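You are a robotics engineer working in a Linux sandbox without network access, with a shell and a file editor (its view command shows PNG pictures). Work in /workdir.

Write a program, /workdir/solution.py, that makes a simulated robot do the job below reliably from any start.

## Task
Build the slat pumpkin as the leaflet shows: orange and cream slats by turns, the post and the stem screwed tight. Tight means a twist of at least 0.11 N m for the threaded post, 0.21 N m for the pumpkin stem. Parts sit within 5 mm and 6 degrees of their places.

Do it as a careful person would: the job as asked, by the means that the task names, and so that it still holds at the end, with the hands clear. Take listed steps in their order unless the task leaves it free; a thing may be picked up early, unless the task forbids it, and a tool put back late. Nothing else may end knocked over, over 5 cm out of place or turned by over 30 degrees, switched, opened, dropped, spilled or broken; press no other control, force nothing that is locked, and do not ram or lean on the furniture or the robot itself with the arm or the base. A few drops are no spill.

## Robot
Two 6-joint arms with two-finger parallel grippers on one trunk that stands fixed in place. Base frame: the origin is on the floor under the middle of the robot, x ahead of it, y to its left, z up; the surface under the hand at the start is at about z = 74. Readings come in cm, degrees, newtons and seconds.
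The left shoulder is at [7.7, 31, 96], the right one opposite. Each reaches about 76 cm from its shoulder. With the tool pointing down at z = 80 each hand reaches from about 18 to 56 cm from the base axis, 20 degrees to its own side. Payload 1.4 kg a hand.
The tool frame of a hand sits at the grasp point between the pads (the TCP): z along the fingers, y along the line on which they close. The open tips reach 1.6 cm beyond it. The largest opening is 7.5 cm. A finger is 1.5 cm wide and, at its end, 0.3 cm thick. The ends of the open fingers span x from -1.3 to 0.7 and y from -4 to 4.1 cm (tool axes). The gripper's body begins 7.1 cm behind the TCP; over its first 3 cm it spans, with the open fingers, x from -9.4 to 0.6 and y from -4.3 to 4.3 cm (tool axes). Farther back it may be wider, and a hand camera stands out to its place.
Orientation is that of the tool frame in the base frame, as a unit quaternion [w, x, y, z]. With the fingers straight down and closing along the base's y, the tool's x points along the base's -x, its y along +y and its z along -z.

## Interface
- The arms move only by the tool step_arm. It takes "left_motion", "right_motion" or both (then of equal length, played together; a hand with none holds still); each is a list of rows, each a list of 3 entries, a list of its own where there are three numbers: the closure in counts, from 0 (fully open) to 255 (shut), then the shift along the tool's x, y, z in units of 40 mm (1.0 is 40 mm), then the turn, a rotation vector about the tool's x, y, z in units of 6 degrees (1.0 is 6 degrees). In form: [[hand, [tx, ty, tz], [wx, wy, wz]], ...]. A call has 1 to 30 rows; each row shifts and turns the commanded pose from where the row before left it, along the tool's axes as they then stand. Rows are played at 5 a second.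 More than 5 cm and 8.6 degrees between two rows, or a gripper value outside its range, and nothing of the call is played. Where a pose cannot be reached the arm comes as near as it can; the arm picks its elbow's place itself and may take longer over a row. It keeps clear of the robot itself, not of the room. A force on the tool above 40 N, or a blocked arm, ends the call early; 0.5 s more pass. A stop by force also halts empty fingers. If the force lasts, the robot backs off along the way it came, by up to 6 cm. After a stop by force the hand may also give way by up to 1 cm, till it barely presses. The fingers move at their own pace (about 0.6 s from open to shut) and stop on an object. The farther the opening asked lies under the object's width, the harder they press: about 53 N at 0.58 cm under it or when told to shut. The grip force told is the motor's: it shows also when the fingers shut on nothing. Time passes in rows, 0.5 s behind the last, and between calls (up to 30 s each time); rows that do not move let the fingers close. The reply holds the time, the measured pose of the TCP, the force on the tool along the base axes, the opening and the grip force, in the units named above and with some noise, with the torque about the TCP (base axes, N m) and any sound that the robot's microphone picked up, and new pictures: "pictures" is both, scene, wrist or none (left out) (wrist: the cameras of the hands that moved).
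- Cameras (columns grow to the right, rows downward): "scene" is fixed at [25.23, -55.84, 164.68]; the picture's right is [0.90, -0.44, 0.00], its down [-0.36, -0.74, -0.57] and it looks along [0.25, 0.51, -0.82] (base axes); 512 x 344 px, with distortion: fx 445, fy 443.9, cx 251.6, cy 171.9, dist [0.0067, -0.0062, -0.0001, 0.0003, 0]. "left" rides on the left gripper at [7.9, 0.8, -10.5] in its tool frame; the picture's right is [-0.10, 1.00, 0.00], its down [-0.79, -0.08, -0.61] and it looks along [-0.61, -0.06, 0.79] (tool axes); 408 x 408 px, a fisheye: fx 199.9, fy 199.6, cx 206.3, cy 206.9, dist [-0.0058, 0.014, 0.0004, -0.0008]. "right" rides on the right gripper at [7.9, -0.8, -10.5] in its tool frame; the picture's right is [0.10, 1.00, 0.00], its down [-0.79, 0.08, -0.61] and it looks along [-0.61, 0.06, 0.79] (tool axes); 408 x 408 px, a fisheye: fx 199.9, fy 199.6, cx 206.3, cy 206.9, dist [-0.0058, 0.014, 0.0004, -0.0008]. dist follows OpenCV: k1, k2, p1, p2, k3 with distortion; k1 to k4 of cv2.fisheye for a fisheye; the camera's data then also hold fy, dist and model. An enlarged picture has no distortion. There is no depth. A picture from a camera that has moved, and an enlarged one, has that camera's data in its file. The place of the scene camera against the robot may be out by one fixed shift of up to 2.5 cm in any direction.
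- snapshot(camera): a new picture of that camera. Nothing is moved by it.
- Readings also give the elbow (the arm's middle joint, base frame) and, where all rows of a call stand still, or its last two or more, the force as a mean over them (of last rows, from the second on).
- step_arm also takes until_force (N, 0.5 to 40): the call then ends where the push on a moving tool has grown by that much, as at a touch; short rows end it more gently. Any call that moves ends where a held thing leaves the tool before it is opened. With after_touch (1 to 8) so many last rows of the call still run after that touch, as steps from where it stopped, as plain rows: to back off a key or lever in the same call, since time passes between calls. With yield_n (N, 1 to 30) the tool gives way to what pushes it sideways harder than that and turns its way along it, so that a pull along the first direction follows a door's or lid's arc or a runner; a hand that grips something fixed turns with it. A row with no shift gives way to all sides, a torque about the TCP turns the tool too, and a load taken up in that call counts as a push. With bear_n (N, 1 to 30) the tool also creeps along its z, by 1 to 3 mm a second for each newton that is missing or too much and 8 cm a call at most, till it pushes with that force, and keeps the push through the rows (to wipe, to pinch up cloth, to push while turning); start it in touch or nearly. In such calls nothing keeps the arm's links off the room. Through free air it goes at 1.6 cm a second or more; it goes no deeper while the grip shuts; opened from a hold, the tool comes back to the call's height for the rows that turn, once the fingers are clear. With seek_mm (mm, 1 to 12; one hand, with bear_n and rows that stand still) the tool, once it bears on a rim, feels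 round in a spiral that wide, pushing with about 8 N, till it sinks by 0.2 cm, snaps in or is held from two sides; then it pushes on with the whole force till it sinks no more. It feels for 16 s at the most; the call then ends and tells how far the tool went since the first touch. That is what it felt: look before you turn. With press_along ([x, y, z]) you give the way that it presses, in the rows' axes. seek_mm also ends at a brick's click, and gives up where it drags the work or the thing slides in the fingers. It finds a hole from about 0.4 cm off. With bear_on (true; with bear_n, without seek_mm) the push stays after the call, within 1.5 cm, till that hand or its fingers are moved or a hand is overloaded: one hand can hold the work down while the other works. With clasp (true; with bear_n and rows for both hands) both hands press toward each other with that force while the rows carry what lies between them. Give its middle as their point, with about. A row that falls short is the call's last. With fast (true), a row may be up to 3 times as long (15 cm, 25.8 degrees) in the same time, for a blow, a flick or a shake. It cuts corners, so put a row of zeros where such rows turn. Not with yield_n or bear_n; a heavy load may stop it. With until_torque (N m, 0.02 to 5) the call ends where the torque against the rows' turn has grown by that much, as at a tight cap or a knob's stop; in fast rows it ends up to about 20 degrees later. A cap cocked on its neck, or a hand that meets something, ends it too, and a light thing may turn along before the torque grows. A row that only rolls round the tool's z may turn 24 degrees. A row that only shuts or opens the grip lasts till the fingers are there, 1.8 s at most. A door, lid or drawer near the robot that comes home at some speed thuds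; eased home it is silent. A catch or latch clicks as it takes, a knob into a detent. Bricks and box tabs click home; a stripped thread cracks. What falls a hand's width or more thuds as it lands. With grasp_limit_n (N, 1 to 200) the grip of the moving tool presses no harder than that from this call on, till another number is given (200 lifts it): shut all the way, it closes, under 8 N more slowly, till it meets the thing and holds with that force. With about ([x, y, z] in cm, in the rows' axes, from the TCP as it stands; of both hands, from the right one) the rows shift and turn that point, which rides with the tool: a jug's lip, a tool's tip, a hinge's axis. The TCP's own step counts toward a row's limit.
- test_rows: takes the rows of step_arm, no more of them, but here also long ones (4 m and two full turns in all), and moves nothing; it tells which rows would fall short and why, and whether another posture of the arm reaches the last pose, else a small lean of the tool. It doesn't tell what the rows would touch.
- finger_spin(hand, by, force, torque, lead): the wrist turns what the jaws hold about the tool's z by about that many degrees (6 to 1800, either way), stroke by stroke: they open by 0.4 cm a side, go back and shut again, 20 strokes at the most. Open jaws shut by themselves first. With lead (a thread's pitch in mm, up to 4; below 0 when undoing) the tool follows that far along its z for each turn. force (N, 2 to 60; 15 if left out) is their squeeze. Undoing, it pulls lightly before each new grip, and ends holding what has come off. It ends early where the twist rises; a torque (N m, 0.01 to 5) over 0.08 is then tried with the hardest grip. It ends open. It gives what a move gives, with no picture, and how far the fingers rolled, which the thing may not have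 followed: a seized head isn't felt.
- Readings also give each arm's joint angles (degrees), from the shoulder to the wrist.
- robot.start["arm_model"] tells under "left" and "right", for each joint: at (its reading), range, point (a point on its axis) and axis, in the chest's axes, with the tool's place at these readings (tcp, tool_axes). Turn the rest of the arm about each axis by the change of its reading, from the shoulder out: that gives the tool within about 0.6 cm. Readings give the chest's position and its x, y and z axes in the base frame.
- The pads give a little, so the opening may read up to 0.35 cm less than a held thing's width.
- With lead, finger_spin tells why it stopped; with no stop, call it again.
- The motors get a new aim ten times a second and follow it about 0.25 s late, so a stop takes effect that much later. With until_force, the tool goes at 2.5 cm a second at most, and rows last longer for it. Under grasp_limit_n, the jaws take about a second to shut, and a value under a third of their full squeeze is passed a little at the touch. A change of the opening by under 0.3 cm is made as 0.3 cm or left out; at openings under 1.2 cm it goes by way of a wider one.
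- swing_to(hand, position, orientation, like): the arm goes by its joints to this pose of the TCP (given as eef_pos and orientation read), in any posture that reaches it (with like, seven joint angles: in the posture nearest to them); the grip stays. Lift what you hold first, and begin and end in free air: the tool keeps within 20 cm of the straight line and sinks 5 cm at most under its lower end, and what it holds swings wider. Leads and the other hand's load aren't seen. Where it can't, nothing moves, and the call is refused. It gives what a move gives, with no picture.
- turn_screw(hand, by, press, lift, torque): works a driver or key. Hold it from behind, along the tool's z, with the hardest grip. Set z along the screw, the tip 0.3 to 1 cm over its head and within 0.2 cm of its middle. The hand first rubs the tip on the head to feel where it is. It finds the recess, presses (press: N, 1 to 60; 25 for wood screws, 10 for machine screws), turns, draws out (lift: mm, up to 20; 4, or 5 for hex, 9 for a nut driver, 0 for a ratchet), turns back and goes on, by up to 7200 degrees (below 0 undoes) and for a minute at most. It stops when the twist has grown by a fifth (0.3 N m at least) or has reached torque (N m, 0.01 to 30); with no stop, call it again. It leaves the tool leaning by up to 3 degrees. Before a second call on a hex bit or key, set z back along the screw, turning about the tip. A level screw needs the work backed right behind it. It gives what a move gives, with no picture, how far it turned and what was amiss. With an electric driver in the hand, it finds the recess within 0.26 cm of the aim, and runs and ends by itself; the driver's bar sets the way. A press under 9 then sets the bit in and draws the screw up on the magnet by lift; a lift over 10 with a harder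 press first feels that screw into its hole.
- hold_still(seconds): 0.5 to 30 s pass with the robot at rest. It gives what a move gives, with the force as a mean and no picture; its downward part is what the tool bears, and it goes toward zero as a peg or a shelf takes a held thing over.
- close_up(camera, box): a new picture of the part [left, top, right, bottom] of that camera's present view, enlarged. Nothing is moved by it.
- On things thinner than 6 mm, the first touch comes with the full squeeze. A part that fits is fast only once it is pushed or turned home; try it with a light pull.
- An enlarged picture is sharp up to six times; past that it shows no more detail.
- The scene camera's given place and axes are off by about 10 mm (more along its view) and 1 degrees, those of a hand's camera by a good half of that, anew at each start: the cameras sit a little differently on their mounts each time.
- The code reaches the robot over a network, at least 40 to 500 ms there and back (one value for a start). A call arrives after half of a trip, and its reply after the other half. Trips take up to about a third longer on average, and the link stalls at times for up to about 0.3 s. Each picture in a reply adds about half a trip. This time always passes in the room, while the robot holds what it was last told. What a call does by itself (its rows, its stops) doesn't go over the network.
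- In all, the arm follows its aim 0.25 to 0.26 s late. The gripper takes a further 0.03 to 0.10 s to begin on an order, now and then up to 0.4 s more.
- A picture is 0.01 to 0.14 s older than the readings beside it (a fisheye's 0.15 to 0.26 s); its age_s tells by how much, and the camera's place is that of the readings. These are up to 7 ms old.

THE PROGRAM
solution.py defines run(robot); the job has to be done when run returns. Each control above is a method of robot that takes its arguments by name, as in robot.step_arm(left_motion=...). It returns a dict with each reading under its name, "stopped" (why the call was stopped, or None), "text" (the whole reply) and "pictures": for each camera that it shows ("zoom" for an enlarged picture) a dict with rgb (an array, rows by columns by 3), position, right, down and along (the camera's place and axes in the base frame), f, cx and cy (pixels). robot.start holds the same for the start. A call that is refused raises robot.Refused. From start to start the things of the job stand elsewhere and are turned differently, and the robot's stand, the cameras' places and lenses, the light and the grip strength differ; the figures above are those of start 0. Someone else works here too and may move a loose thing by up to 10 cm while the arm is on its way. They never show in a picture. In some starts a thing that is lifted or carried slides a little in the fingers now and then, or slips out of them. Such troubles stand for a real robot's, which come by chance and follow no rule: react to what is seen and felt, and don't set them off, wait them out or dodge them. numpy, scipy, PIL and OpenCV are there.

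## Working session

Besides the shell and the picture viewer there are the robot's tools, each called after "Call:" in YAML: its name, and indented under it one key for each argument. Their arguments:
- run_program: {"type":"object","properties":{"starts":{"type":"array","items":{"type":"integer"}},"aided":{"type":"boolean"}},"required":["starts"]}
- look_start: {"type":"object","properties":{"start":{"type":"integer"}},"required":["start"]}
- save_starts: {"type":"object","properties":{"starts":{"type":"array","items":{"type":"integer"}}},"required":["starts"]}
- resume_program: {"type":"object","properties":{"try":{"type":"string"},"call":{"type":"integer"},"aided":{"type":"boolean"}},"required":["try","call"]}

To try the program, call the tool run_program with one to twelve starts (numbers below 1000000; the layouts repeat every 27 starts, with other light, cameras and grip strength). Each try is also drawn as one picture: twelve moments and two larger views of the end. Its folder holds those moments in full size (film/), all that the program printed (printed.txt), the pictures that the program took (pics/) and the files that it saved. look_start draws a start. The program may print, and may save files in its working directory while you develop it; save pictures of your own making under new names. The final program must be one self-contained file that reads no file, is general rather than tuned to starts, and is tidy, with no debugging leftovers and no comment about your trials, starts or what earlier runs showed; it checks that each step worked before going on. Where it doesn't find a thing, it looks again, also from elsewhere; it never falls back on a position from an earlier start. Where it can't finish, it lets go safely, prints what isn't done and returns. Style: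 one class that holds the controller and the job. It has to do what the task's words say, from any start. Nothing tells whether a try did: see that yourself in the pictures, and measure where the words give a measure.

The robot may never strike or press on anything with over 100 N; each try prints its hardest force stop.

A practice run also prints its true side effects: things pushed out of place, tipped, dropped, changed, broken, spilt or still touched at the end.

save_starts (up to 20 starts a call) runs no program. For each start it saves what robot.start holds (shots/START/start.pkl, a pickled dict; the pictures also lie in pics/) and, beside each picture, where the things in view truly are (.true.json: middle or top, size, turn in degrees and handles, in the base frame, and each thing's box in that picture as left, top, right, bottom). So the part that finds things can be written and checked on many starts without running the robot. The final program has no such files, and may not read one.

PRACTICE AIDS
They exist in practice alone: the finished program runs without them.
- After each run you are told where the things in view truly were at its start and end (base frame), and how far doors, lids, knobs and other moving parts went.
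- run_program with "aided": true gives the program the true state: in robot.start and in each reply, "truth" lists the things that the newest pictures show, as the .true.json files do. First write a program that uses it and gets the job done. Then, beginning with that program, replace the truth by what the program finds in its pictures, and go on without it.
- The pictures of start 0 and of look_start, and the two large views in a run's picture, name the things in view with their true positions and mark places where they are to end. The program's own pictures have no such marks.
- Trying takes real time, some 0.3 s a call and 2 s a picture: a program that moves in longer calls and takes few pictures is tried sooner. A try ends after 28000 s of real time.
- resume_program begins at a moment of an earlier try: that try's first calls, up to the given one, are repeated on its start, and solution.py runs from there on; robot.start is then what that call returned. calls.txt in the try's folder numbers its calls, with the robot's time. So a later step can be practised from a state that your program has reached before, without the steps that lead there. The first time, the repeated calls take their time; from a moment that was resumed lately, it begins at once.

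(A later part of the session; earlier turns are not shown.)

```bash
cd /workdir/dev && wc -l [a-z]_*.py && cat a_head.py
```

```text
  573 a_head.py
  363 b_core.py
  236 c_disc.py
  236 d_parts.py
  183 e_slats.py
   32 f_job.py
  114 z_dev.py
 1737 total
"""Builds the slat pumpkin: disc, post, five orange slats, five cream slats, leaf cap, stem.

Lengths are in cm and angles in degrees. Poses are 4 x 4 matrices in the base frame.
"""
from itertools import product
from types import SimpleNamespace

import cv2
import numpy as np
from scipy.optimize import least_squares
from scipy.spatial.transform import Rotation

# The arms.
JOINTS = [0, 1, 3, 4, 5, 6]                                 # the real ones among the seven readings
FRICTION = np.array([0.27, 0.8, 0.65, 0.65, 0.66, 0.45])    # how far a moving joint trails its aim
STIFFNESS = np.array([1.4, 1.4, 1.4, 0.175, 0.175, 0.175])  # N m for a degree between aim and motor
SLACK = np.array([0.16, 0.07, 0.02, 0.02, 0.06, 0.05])      # how far a link trails its motor
WRIST_FOLD = 105.0                                          # both wrist bends together; then the hand meets the forearm
FINGER_END = (0.68, 0.16, 1.58)                             # tool x, y beyond the pad, z
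FINGER_HULL = [(x, y, z) for z, back, thick in ((1.7, -1.3, 0.4), (-7.0, -5.0, 2.2))
               for x in (back, 0.75) for y in (0.0, thick)]
CAMERA_PLACE = (7.92, 0.75, -10.46)                         # on the left hand; the right is mirrored
UP = np.array([0.0, 0.0, 1.0])

# The kit.
TABLE, TABLE_END = 74.0, 75.0                               # its height, and the x at which the leaflet stands
DISC_TOP = 76.4
DISC_RADIUS = 7.4
SLOT_INNER, SLOT_OUTER, SLOT_WIDTH = 2.38, 5.02, 0.64
POST_RADIUS, POST_LENGTH, STUD_RADIUS = 0.95, 13.0, 0.4
LOWER_STUD, UPPER_STUD = 1.2, 2.3                           # how far they stand out of the disc and the post
STUD_TIP = POST_LENGTH + UPPER_STUD
RACK_TOP, RACK_PITCH = 76.0, 4.1
SLAT_CORNERS = [                                            # from the disc's axis and top, without the tab
    (1.12, 0.0), (6.32, 0.0), (7.32, 0.55), (8.17, 1.55), (8.82, 3.1), (9.22, 4.9), (9.32, 6.5), (9.17, 8.3),
    (8.72, 9.7), (8.12, 10.8), (7.32, 11.7), (6.42, 12.3), (5.52, 12.55), (4.62, 12.45), (3.72, 12.1),
    (3.02, 11.6), (1.97, 11.6), (1.97, 12.5), (1.75, 12.8), (1.12, 12.8)]
TAB_CORNER = np.array([4.85, 0.0, -1.3])                    # the outer end of the tab's underside
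CAP_RADIUS, CAP_HEIGHT, CAP_HOLLOW = 2.7, 2.2, 1.0
CAP_TOP = POST_LENGTH - CAP_HOLLOW + CAP_HEIGHT             # above the disc's top, once it sits
LEAF_CORNERS = [(2.6, -0.6), (3.35, -1.45), (4.65, -1.6), (6.1, -0.8), (7.1, 0.0),
                (6.1, 0.8), (4.65, 1.6), (3.35, 1.45), (2.6, 0.6)]
STEM_PROFILE = [(1.5, 0.0), (1.5, 1.45), (1.3, 2.6), (1.3, 4.1), (1.42, 4.6), (1.22, 4.8)]

# The way of working.
WORK_SPOT = np.array([29.0, 0.0, DISC_TOP])                 # here both hands reach the work from straight above
SLAT_SPOT = np.array([30.0, 0.0, DISC_TOP])                 # here the wrists clear the chest at the near slots
NEAREST_RIM = 23.3                                          # the least x of the rim at a slot, for the wrist's sake
PECKS = [(0, 0), (0, 0), (0, 0), (0.15, 0), (-0.15, 0), (0, 0), (0, 0.13), (0, -0.13),
         (0.15, 0), (-0.15, 0), (0.28, 0), (-0.28, 0)]      # how far ahead of a stud and beside it to try
SLAT_GRIP, SLAT_PITCH = np.array([5.8, 0.0, 10.2]), 23.0    # where the fingers take a slat, and their lean
SLIDE_COST = np.array([0.15, 0.06, 0.012])                  # against a slide ahead, one downward and a turn
HIGH = 99.0                                                 # a height at which a hand may cross the table
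CLEAR = 93.0                                                # a height above all that stands on the table


def turn(vector):
    """The rotation matrix of a rotation vector."""
    return cv2.Rodrigues(np.radians(np.asarray(vector, float)))[0]


def turn_vector(rotation):
    return np.degrees(Rotation.from_matrix(rotation[:3, :3]).as_rotvec())


def frame(place=(0, 0, 0), rotation=None):
    pose = np.eye(4)
    pose[:3, 3] = place
    if rotation is not None:
        pose[:3, :3] = rotation
    return pose


def upright(place, yaw=0.0):
    return frame(place, turn([0, 0, yaw]))


def tool_pose(place, yaw, pitch):
    """Fingers down, leaning forward by pitch, with the camera looking along the heading yaw."""
    return frame(place, turn([0, 0, yaw]) @ turn([0, -pitch, 0]) @ np.diag([-1.0, 1.0, -1.0]))


def inverse(pose):
    return frame(-pose[:3, :3].T @ pose[:3, 3], pose[:3, :3].T)


def carry(pose, points):
    return np.asarray(points, float) @ pose[:3, :3].T + pose[:3, 3]


def shifted(pose, shift):
    return frame(pose[:3, 3] + shift, pose[:3, :3])


def turned(pose, vector, pivot):
    """The pose turned about a point; both are given in the base frame."""
    rotation = turn(vector)
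    return frame(pivot + rotation @ (pose[:3, 3] - pivot), rotation @ pose[:3, :3])


def nudged(pose, step):
    """The pose after a small shift and turn along its own axes."""
    return pose @ frame(step[:3], turn(step[3:]))


def gap(pose, goal):
    """The shift and the turn that lead from one pose to another, along the base axes."""
    return np.r_[goal[:3, 3] - pose[:3, 3], turn_vector(goal[:3, :3] @ pose[:3, :3].T)]


def heading(vector):
    return np.degrees(np.arctan2(vector[1], vector[0]))


def looking(tool):
    """The heading along which the camera of a tool looks."""
    return heading(tool[:3, 2] - tool[:3, 0])


def outward(yaw):
    return np.array([np.cos(np.radians(yaw)), np.sin(np.radians(yaw)), 0.0])


def wrap(angle, period=360.0):
    return (angle + period / 2) % period - period / 2


def length(vector):
    return float(np.linalg.norm(vector))


def circle(middle, radius, count=16):
    return np.asarray(middle, float) + radius * np.array([outward(a) for a in np.arange(count) * 360 / count])


def tool_at(arm, angles, jacobian=False):
    """Forward kinematics; on request also the tool's motion for a degree of each joint."""
    rotation, shift, axes, points = np.eye(3), np.zeros(3), [], []
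    for axis, point, change in zip(arm.axes, arm.points, angles - arm.rest):
        axes.append(rotation @ axis)
        points.append(rotation @ point + shift)
        rotation = rotation @ turn(axis * change)
        shift = points[-1] - rotation @ point
    pose = frame(shift, rotation) @ arm.rest_pose
    if not jacobian:
        return pose
    axes = np.array(axes)
    return pose, np.vstack([np.radians(np.cross(axes, pose[:3, 3] - np.array(points))).T, axes.T])


def angles_for(arm, goal, near):
    """Inverse kinematics; None where the pose is out of the arm's reach."""
    angles = np.array(near, float)
    for _ in range(40):
        pose, jacobian = tool_at(arm, angles, True)
        miss = gap(pose, goal)
        if np.abs(miss).max() < 1e-3:
            return angles
        step = np.linalg.solve(jacobian.T @ jacobian + 1e-4 * np.eye(6), jacobian.T @ miss)
        angles += step * min(1.0, 20 / np.abs(step).max())
        angles[2] = max(angles[2], 14.0)
    return None


def droop(arm, angles):
    """How far the hand's weight bends the two wrist joints past their motors."""
    pose, jacobian = tool_at(arm, angles, True)
    lever = pose[:3, :3] @ [-3.9, 0.0, -12.0]
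    sinking = -(np.degrees(jacobian[2]) + np.cross(jacobian[3:].T, lever)[:, 2])
    torque = 0.12 * sinking
    return np.array([0, 0, 0, 0.43, 0, 0]) * torque + np.array([0, 0, 0, 0.25, 0.16, 0]) * np.tanh(torque / 0.1)


def make_view(picture, pose=None):
    """A picture with its lens and the pose of its camera."""
    if pose is None:
        axes = np.array([picture['right'], picture['down'], picture['along']], float).T
        pose = frame(picture['position'], Rotation.from_matrix(axes).as_matrix())
    rgb = np.asarray(picture['rgb'], np.float32)
    return SimpleNamespace(
        rgb=rgb, hidden=np.zeros(rgb.shape[:2], np.uint8), pose=pose, model=picture.get('model'),
        focal=np.array([picture['f'], picture.get('fy', picture['f'])], float),
        centre=np.array([picture['cx'], picture['cy']], float),
        bend=np.array(picture.get('dist', [0, 0, 0, 0]), float))


def project(view, points):
    local = (np.asarray(points, float) - view.pose[:3, 3]) @ view.pose[:3, :3]
    k = view.bend
    if view.model == 'fisheye':
        aside = np.hypot(local[..., :1], local[..., 1:2]) + 1e-9
        angle = np.arctan2(aside, local[..., 2:])
        a = angle ** 2
        flat = local[..., :2] / aside * angle * (1 + a * (k[0] + a * (k[1] + a * (k[2] + a * k[3]))))
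    else:
        flat = local[..., :2] / np.maximum(local[..., 2:], 1e-3)
        a = np.minimum((flat ** 2).sum(-1, keepdims=True), 2.0)
        flat = flat * (1 + a * (k[0] + a * k[1]))
    return flat * view.focal + view.centre


def in_picture(view, pixels, margin=2):
    height, width = view.rgb.shape[:2]
    inside = ((pixels >= margin) & (pixels <= [width - 1 - margin, height - 1 - margin])).all(-1)
    if view.model == 'fisheye':
        inside &= np.linalg.norm(pixels - view.centre, axis=-1) < 1.08 * view.focal[0]
    return inside


def sample(image, pixels):
    flat = pixels.reshape(-1, 2).astype(np.float32)
    padded = np.vstack([flat, np.zeros((-len(flat) % 1024, 2), np.float32)]).reshape(-1, 1024, 2)
    values = cv2.remap(image, padded[..., 0], padded[..., 1], cv2.INTER_LINEAR, borderMode=cv2.BORDER_REPLICATE)
    return values.reshape((-1,) + image.shape[2:])[:len(flat)].reshape(pixels.shape[:-1] + image.shape[2:])


def level_grid(middle, half, step):
    """A square of points on a level plane, x along the rows and y along the columns."""
    marks = np.arange(-round(half / step), round(half / step) + 1) * step
    x, y = np.meshgrid(marks, marks, indexing='ij')
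    return np.asarray(middle, float) + np.stack([x, y, 0 * x], -1)


def slot_pattern(yaw, step, scale):
    grid = level_grid([0, 0, 0], 6.0, step) / scale
    radius = np.hypot(grid[..., 0], grid[..., 1])
    off = np.radians(wrap(np.degrees(np.arctan2(grid[..., 1], grid[..., 0])) - yaw, 36))
    along, across = radius * np.cos(off), np.abs(radius * np.sin(off))
    slots = (along > SLOT_INNER) & (along < SLOT_OUTER) & (across < SLOT_WIDTH / 2 + 0.03)
    slots = cv2.GaussianBlur(slots.astype(np.float32), (0, 0), 0.12 / step)
    face = (radius > 1.2) & (radius < 5.9)
    return ((slots - slots[face].mean()) * face).astype(np.float32)


def find_slots(view, middle, half, step=0.12):
    """Searches a level square for the disc's ten dark slots. Gives a score and the disc's pose."""
    grid = level_grid(middle, half + 6.0, step)
    pixels = project(view, grid)
    grey = sample(view.rgb.mean(-1), pixels)
    kernel = cv2.getStructuringElement(cv2.MORPH_ELLIPSE, (int(1.4 / step) | 1,) * 2)
    dark = np.clip(1 - (grey + 3) / (cv2.morphologyEx(grey, cv2.MORPH_CLOSE, kernel) + 3), 0, 0.6)
    dark = (dark * in_picture(view, pixels)).astype(np.float32)
    best, eye = (-1.0, None), view.pose[:3, 3]
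    for scale in (0.93, 1.0, 1.07):
        for yaw in np.arange(0.0, 36.0, 3.0):
            pattern = slot_pattern(yaw, step, scale)
            match = cv2.matchTemplate(dark, pattern, cv2.TM_CCORR) / np.maximum(pattern, 0).sum()
            row, column = np.unravel_index(match.argmax(), match.shape)
            if match[row, column] > best[0]:
                place = grid[row + len(pattern) // 2, column + len(pattern) // 2]
                best = float(match[row, column]), upright(eye + (place - eye) / scale, yaw)
    return best


def solid(rings, spacing=0.45):
    """The edges of a solid, given as level rings of corners that run counter-clockwise, from the bottom up.

    There is a row for each point on the edges, with its place, the way along the edge and the
    normals of the two faces that meet there.
    """
    rings = np.array(rings, float)
    sides, rises = np.roll(rings, -1, 1) - rings, rings[1:] - rings[:-1]
    walls = np.cross(sides[:-1], rises)
    walls /= np.linalg.norm(walls, axis=2, keepdims=True)
    faces = np.concatenate([0 * rings[:1] - UP, walls, 0 * rings[:1] + UP])
    rows = []

    def edge(start, span, first, second):
        count = max(1, round(length(span) / spacing))
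        rows.extend([start + span * (k + 0.5) / count, span / length(span), first, second] for k in range(count))

    for level, corner in np.ndindex(rings.shape[:2]):
        edge(rings[level, corner], sides[level, corner], faces[level, corner], faces[level + 1, corner])
        if level < len(walls):
            edge(rings[level, corner], rises[level, corner], walls[level, corner], walls[level, corner - 1])
    return np.array(rows)


def prism(corners, low, high, spacing=0.45):
    return solid([[(x, y, z) for x, y in corners] for z in (low, high)], spacing)


def rod(profile, sides=24, spacing=0.45):
    """The edges of a turned part, from its radius at each height."""
    return solid([circle([0, 0, z], radius, sides) for radius, z in profile], spacing)


def moved_edges(pose, edges):
    edges = edges @ pose[:3, :3].T
    edges[:, 0] += pose[:3, 3]
    return edges


def cut(edges, low=-np.inf, high=np.inf, front=np.inf):
    """The edges between two heights that lie behind the x given as front."""
    x, _, z = edges[:, 0].T
    return edges[(z > low) & (z < high) & (x < front)]


def creases(edges):
    """These edges, made to count whenever they are in view and not only when they lie on the outline."""
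    edges = edges.copy()
    edges[:, 2], edges[:, 3] = UP, -UP
    return edges


def slat_edges(spacing):
    return moved_edges(frame(rotation=turn([90, 0, 0])), prism(SLAT_CORNERS, -0.3, 0.3, spacing))


def in_slots(edges, slots):
    """Copies of these edges, turned about the disc's axis to each of these slots."""
    return np.vstack([edges[:0]] + [moved_edges(upright([0, 0, 0], 36 * slot), edges) for slot in slots])


def slot_edges(slots):
    """The rims of these slots of the disc, in the form that prism gives."""
    rims = [([along, side * SLOT_WIDTH / 2, 0], side * np.array([0, 1, 0]))
            for along in np.linspace(SLOT_INNER + 0.25, SLOT_OUTER - 0.25, 7) for side in (1, -1)]
    rims += [([along, across, 0], side * np.array([1, 0, 0]))
             for across in (-0.13, 0.0, 0.13) for along, side in ((SLOT_INNER, -1), (SLOT_OUTER, 1))]
    return in_slots(np.array([[point, np.cross(way, UP), UP + 0.01 * way, -UP] for point, way in rims]), slots)


def on_outline(edges, eye):
    """Which points of the edges lie on the thing's outline, seen from eye (in the thing's frame)."""
    rays = eye[..., None, :] - edges[:, 0]
    return (rays * edges[:, 2]).sum(-1) * (rays * edges[:, 3]).sum(-1) < 0


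def tints(view):
    """Brightness, red against blue and green against both, on a scale that the light does not change."""
    red, green, blue = np.moveaxis(np.log(view.rgb + 14), -1, 0)
    return np.dstack([(red + green + blue) / 3, 1.2 * (red - blue), 2.0 * green - red - blue])


def cover(view, points):
    """Notes that the picture shows nothing but some other thing within the hull of these points."""
    local = (points - view.pose[:3, 3]) @ view.pose[:3, 2]
    pixels = project(view, points[local > 0.5])
    if len(pixels) > 2:
        hull = cv2.convexHull(np.round(np.clip(pixels, -5000, 5000)).astype(np.int32))
        cv2.fillConvexPoly(view.hidden, hull, 1)
        cv2.polylines(view.hidden, [hull], True, 1, 5)


def in_sight(view, pixels, margin=3):
    columns, rows = np.moveaxis(np.clip(np.round(pixels), 0, np.array(view.hidden.shape[::-1]) - 1).astype(int), -1, 0)
    return in_picture(view, pixels, margin) & (view.hidden[rows, columns] == 0)


def outline_scores(view, edges, poses, blur, even=False):
    """For each pose, how well the thing's outline lies on edges of the picture (0 to 1).

    With even, the ends of a thing that stands upright in the picture count as much as its long sides.
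    """
    poses = np.asarray(poses)
    scale = view.focal[0] / np.median(np.linalg.norm(poses[:, :3, 3] - view.pose[:3, 3], axis=1))
    sigma = max(0.8, blur * scale)
    smooth = cv2.GaussianBlur(tints(view), (0, 0), sigma) * sigma * 2.5
    slopes = [np.gradient(smooth, axis=axis) for axis in (1, 0)]
    scores = []
    for part in np.array_split(poses, 1 + len(poses) * len(edges) // 400000):
        eyes = np.einsum('mi,mij->mj', view.pose[:3, 3] - part[:, :3, 3], part[:, :3, :3])
        which, edge = np.nonzero(on_outline(edges, eyes))
        points, tangents = np.einsum('nij,nkj->kni', part[which, :3, :3], edges[edge, :2])
        points += part[which, :3, 3]
        pixels = project(view, points)
        along = (project(view, points + 0.01 * tangents) - pixels) * 100 / scale
        size = np.linalg.norm(along, axis=1) + 1e-9
        x, y = (along / size[:, None]).T[:, :, None]
        right, down = (sample(slope, pixels) for slope in slopes)
        step = np.linalg.norm(y * right - x * down, axis=1) - 1.5 * np.linalg.norm(x * right + y * down, axis=1)
        step, seen, shares = np.tanh(np.maximum(step, 0) / 0.2), in_sight(view, pixels), []
        for weight in (size * x[:, 0] ** 4, size * y[:, 0] ** 4) if even else (size,):
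            hits, total, whole = (np.bincount(which, weight * value, len(part)) for value in (seen * step, seen, 1))
            shares.append(hits / np.maximum(total, 0.35 * whole + 1e-9))
        scores.append(np.mean(shares, 0))
    return np.concatenate(scores)


def poses_about(pose, x=0.0, y=0.0, yaw=0.0, step=0.2, yaw_step=3.0):
    """Poses up to so far from this one along its own x and y and about its own z."""
    def marks(reach, step):
        return np.arange(-round(reach / step), round(reach / step) + 1) * step
    poses = np.array([pose @ upright([0, 0, 0], angle) for angle in marks(yaw, yaw_step)])
    shifts = np.array([[a, b, 0] for a in marks(x, step) for b in marks(y, step)]) @ pose[:3, :3].T
    poses = np.repeat(poses[None], len(shifts), 0)
    poses[:, :, :3, 3] += shifts[:, None]
    return poses.reshape(-1, 4, 4)


def trace_edges(view, image, points, normals, tangents, reach):
    """Finds the nearest step in the image beside each point of an outline.

    A grey image has to grow brighter along the normal; in a colour image any step counts.
    Gives the pixels found, the outline's normals in the picture and the steps' heights.
    """
    pixels = project(view, points)
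    along = project(view, points + 0.01 * tangents) - pixels
    along /= np.linalg.norm(along, axis=1, keepdims=True) + 1e-12
    across = np.c_[-along[:, 1], along[:, 0]]
    across *= np.where(((project(view, points + 0.01 * normals) - pixels) * across).sum(1) < 0, -1, 1)[:, None]
    marks = np.arange(-reach - 1, reach + 1.01, 0.5)
    spots = (pixels[:, None, None] + marks[None, :, None, None] * across[:, None, None]
             + np.array([-1.0, 0.0, 1.0])[None, None, :, None] * along[:, None, None])
    profile = sample(image, spots).mean(2)
    steps = profile[:, 2:] - profile[:, :-2]
    if steps.ndim == 3:
        steps = np.linalg.norm(steps, axis=2)
    marks = marks[1:-1]
    peak = np.clip((steps * np.exp(-0.5 * (marks / (1.2 * reach)) ** 2)).argmax(1), 1, len(marks) - 2)
    before, height, after = (steps[np.arange(len(peak)), peak + k] for k in (-1, 0, 1))
    offset = marks[peak] + 0.5 * np.clip(0.5 * (before - after) / np.minimum(before - 2 * height + after, -1e-6), -1, 1)
    return pixels + offset[:, None] * across, across, np.maximum(height, 0)


def fit_outline(view, edges, guess, spread, reaches=(0.3, 0.2, 0.12, 0.12), pivot=(0, 0, 0), dark=False):
    """Fits a thing's pose to the edges in a picture.

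    spread tells how far the pose may be from the guess, as a shift along and a turn about the
    thing's own axes at the pivot; dark, that the thing is darker than what lies around it. Gives
    the pose, the share of its outline that lies on an edge and the doubt left in each of the six ways.
    """
    spread, back = np.asarray(spread, float), frame(-np.asarray(pivot, float))
    guess, edges = guess @ frame(pivot), moved_edges(back, edges)
    image = cv2.GaussianBlur(view.rgb.mean(-1) if dark else view.rgb, (0, 0), 0.7)
    change, share, information = np.zeros(6), 0.0, np.zeros((6, 6))
    for reach in reaches:
        pose = nudged(guess, change)
        outline = edges[on_outline(edges, carry(inverse(pose), view.pose[:3, 3]))]
        outline = outline[in_sight(view, project(view, carry(pose, outline[:, 0])), 5)]
        if len(outline) < 8:
            return pose @ back, 0.0, spread
        points, placed = outline[:, 0], carry(pose, outline[:, 0])
        reach = max(2, round(reach * view.focal[0] / np.median(np.linalg.norm(placed - view.pose[:3, 3], axis=1))))
        normals, tangents = (outline[:, 2] + outline[:, 3]) @ pose[:3, :3].T, outline[:, 1] @ pose[:3, :3].T
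        found, across, height = trace_edges(view, image, placed, normals, tangents, reach)
        trust = np.clip(height / (np.percentile(height, 60 if dark else 40) + 1e-6), 0, 1) ** 2

        def misses(step):
            return ((project(view, carry(nudged(guess, step), points)) - found) * across).sum(1)

        for _ in range(4):
            miss = misses(change)
            jacobian = np.array([(misses(change + 1e-3 * e) - miss) / 1e-3 for e in np.eye(6)]).T
            weight = trust / (1 + (miss / max(0.5, reach / 4)) ** 2)
            information = jacobian.T @ (jacobian * weight[:, None]) + np.diag(spread ** -2)
            change = change - np.linalg.solve(information, jacobian.T @ (weight * miss) + change / spread ** 2)
        share = float(((np.abs(misses(change)) < max(1.0, reach / 4)) & (trust > 0.05)).mean())
    return nudged(guess, change) @ back, share, np.sqrt(np.diag(np.linalg.inv(information)))


def finger_ends(view):
    """The pixels of the two open fingers' ends in an enlarged picture, or None."""
    grey = cv2.GaussianBlur(view.rgb.mean(-1), (0, 0), 0.8)[:200]
    grey = cv2.resize(grey, None, fx=4, fy=4, interpolation=cv2.INTER_CUBIC)
    ends = []
    for start in (0, grey.shape[1] // 2):
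        half = grey[:, start:start + grey.shape[1] // 2]
        finger, ground = np.percentile(half[-80:], 5), np.median(half[:half.shape[0] // 2])
        if ground < 1.25 * finger:
            return None
        _, labels, stats, _ = cv2.connectedComponentsWithStats((half < (finger + ground) / 2).astype(np.uint8))
        rows, columns = np.nonzero(labels == 1 + stats[1:, cv2.CC_STAT_AREA].argmax())
        end = rows < rows.min() + 12
        if rows.min() == 0 or np.ptp(columns[end]) > 80:
            return None
        ends.append([(start + columns[end].mean() + 0.5) / 4 - 0.5, (rows.min() + 0.5) / 4 - 0.5])
    return np.array(ends)


SLAT_EDGES = slat_edges(0.6)
HORN_CORNERS = [(1.12, -0.3), (1.75, -0.3), (1.75, 0.3), (1.12, 0.3)]
HELD_SLAT_EDGES = np.vstack([                               # its foot, its horn's top and its shoulder
    cut(prism(HORN_CORNERS, 0, 12.8, 0.03), high=0.6, front=1.3),
    creases(cut(prism(HORN_CORNERS, 0, 12.8, 0.1), low=12.79)),
    [edge for edge in cut(slat_edges(0.08), low=12.0) if edge[0, 0] > 3 and abs(edge[1, 1]) > 0.9]])
DISC_EDGES = rod([(DISC_RADIUS, TABLE - DISC_TOP), (DISC_RADIUS, -0.2)], 48, 1.0)
POST_EDGES = np.vstack([rod([(POST_RADIUS, 0), (POST_RADIUS, POST_LENGTH)]),
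                        rod([(STUD_RADIUS, POST_LENGTH), (STUD_RADIUS, POST_LENGTH + UPPER_STUD)])])
POST_RIM_EDGES = creases(cut(POST_EDGES, POST_LENGTH - 0.01, POST_LENGTH + 0.01, front=-0.45))
STEM_EDGES = moved_edges(upright([0, 0, 0], 22.5), rod(STEM_PROFILE, 8, 0.3))
CAP_EDGES = np.vstack([rod([(CAP_RADIUS, 0), (CAP_RADIUS, CAP_HEIGHT - 0.1), (CAP_RADIUS - 0.1, CAP_HEIGHT)], 40)] + [
    prism(np.array(LEAF_CORNERS) * side, CAP_HEIGHT - 0.42, CAP_HEIGHT - 0.1) for side in (1, -1)])
STUD_EDGES = np.vstack([rod([(POST_RADIUS, POST_LENGTH - 0.1), (POST_RADIUS, POST_LENGTH)]),
                        rod([(STUD_RADIUS, POST_LENGTH), (STUD_RADIUS, STUD_TIP - 0.1), (0.3, STUD_TIP)], 16, 0.15)])
SHOULDER_EDGES = cut(SLAT_EDGES, 11.0)
CAP_SEAT = frame([0, 0, POST_LENGTH - CAP_HOLLOW])

# The loose parts: their edges, those that show before they are picked up and those that show in the
# hand; their tints against the table's, and points that show them; the turns in which they look
# different, and those that a grip may give them; the height at which they stand; the height of the
# grip, the fingers' opening for it and their width in it; how deep their bore begins; the height of
# their stud's tip over the disc; the height and width at which to lift the work once they are on.
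POST = SimpleNamespace(
    name='post', edges=POST_EDGES, shown=cut(POST_EDGES, 3.2), in_hand=np.vstack([POST_EDGES, POST_RIM_EDGES]),
    tint=(-0.15, 0.45, 0.07), probes=[(0, 0, 5), (0, 0, 8), (0, 0, 11)], turns=[0], twists=(0,),
    level=TABLE + 0.6, grip=12.7, opening=4.5, width=1.8, mouth=0.0, stud=LOWER_STUD,
    handle=(POST_LENGTH + 0.4, 0.75))
CAP = SimpleNamespace(
    name='cap', edges=CAP_EDGES, shown=CAP_EDGES, in_hand=CAP_EDGES,
    tint=(-0.35, 0.12, 0.67), probes=circle([0, 0, CAP_HEIGHT], 1.7, 5), turns=range(0, 180, 6),
    twists=(0, -5, 5, -10, 10), level=TABLE, grip=2.2, opening=7.5, width=5.25, mouth=CAP_HOLLOW, stud=STUD_TIP,
    handle=(CAP_TOP + 0.15, 0.75))
STEM = SimpleNamespace(
    name='stem', edges=STEM_EDGES, shown=STEM_EDGES, in_hand=STEM_EDGES,
    tint=(-0.75, 0.34, -0.04), probes=[(0, 0, 1), (0, 0, 2.5), (0, 0, 4)], turns=[0, 15, 30],
    twists=(0, -11.25, 11.25, 22.5), level=TABLE, grip=3.9, opening=5.0, width=2.5, mouth=0.0, stud=STUD_TIP,
    handle=(CAP_TOP + 2.5, 2.6))


def locate(view, part, middle, half):
    """Searches a square of the table for a standing part. Gives its pose, or None."""
    places = level_grid([middle[0], middle[1], part.level], half, 0.3).reshape(-1, 3)
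    image = cv2.GaussianBlur(tints(view), (0, 0), 1.0)
    around = project(view, level_grid([middle[0], middle[1], TABLE], half + 8, 0.5).reshape(-1, 3))
    around = sample(image, around[in_sight(view, around)])
    if len(around) < 30:
        return None
    table = np.median(around[around[:, 1] <= np.median(around[:, 1])], axis=0)
    pixels = project(view, places[:, None] + part.probes)
    likeness = np.exp(-0.5 * (((sample(image, pixels) - table - part.tint) / [0.4, 0.2, 0.2]) ** 2).sum(-1))
    likeness = (likeness * in_sight(view, pixels)).mean(1) * (places[:, 0] < TABLE_END)
    likely = np.argsort(-likeness)[:12000 // len(part.turns)]
    likely = likely[likeness[likely] > 0.3]
    if not len(likely):
        return None
    poses = np.array([upright(place, yaw) for place in places[likely] for yaw in part.turns])
    scores = outline_scores(view, part.shown, poses, 0.13) * np.repeat(likeness[likely], len(part.turns)) ** 0.3
    pose, share, _ = fit_outline(view, part.shown, poses[scores.argmax()], [0.5, 0.5, 0.2, 0.4, 0.4, 6])
    return pose if share > 0.5 and outline_scores(view, part.shown, [pose], 0.13)[0] > 0.5 else None


def track_held(views, hand, edges, held, twists=(0,), spread=(0.3, 0.3, 0.3, 1, 1, 4)):
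    """Measures how a thing that hangs upright has slid and turned between the pads, from its last pose held.

    The views show it against different grounds; twists are the turns about its own axis from which
    the fit sets out. Gives its pose in the tool's frame.
    """
    def scores(poses, blur):
        return np.mean([outline_scores(view, edges, poses, blur, even=True) for view in views], 0)

    tcp, across = hand[:3, 3], hand[:3, 1]
    ahead = np.cross(across, UP) / length(across[:2])
    upward = np.cross(ahead, across)
    slides = np.array(np.meshgrid(np.arange(-0.6, 0.61, 0.15), np.arange(-1.5, 0.71, 0.1), np.arange(-10.0, 11)))
    slides = slides.reshape(3, -1).T
    leaning = {lean: turned(hand @ held, lean * across, tcp) for lean in set(slides[:, 2])}
    poses = np.array([shifted(leaning[lean], x * ahead + z * upward) for x, z, lean in slides])
    costs = np.abs(slides) @ SLIDE_COST
    fits = []
    for index, twist, view in product(np.argsort(costs - scores(poses, 0.1))[:4], twists, views):
        pose, share, _ = fit_outline(view, edges, poses[index] @ upright([0, 0, 0], twist), spread,
                                     (0.25, 0.15, 0.1, 0.08), pivot=carry(inverse(poses[index]), tcp))
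        fits.append((pose, share, costs[index]))
    poses, shares, costs = zip(*fits)
    best = (scores(poses, 0.05) - costs).argmax()
    return inverse(hand) @ poses[best] if shares[best] > 0.4 else held


def slat_redness(view, pose):
    """Tells orange from cream, by the narrow faces along the slat's top."""
    pixels = project(view, carry(pose, [[x, 0, z] for x, z in SLAT_CORNERS[10:]]))
    return float(np.median(sample(tints(view), pixels)[:, 1]))


def cut_short(reply):
    return bool(reply['stopped']) or 'out of reach' in reply['text']


def closure_for(width):
    return int(round(np.clip(255 * (1 - width / 7.5), 0, 255)))
```

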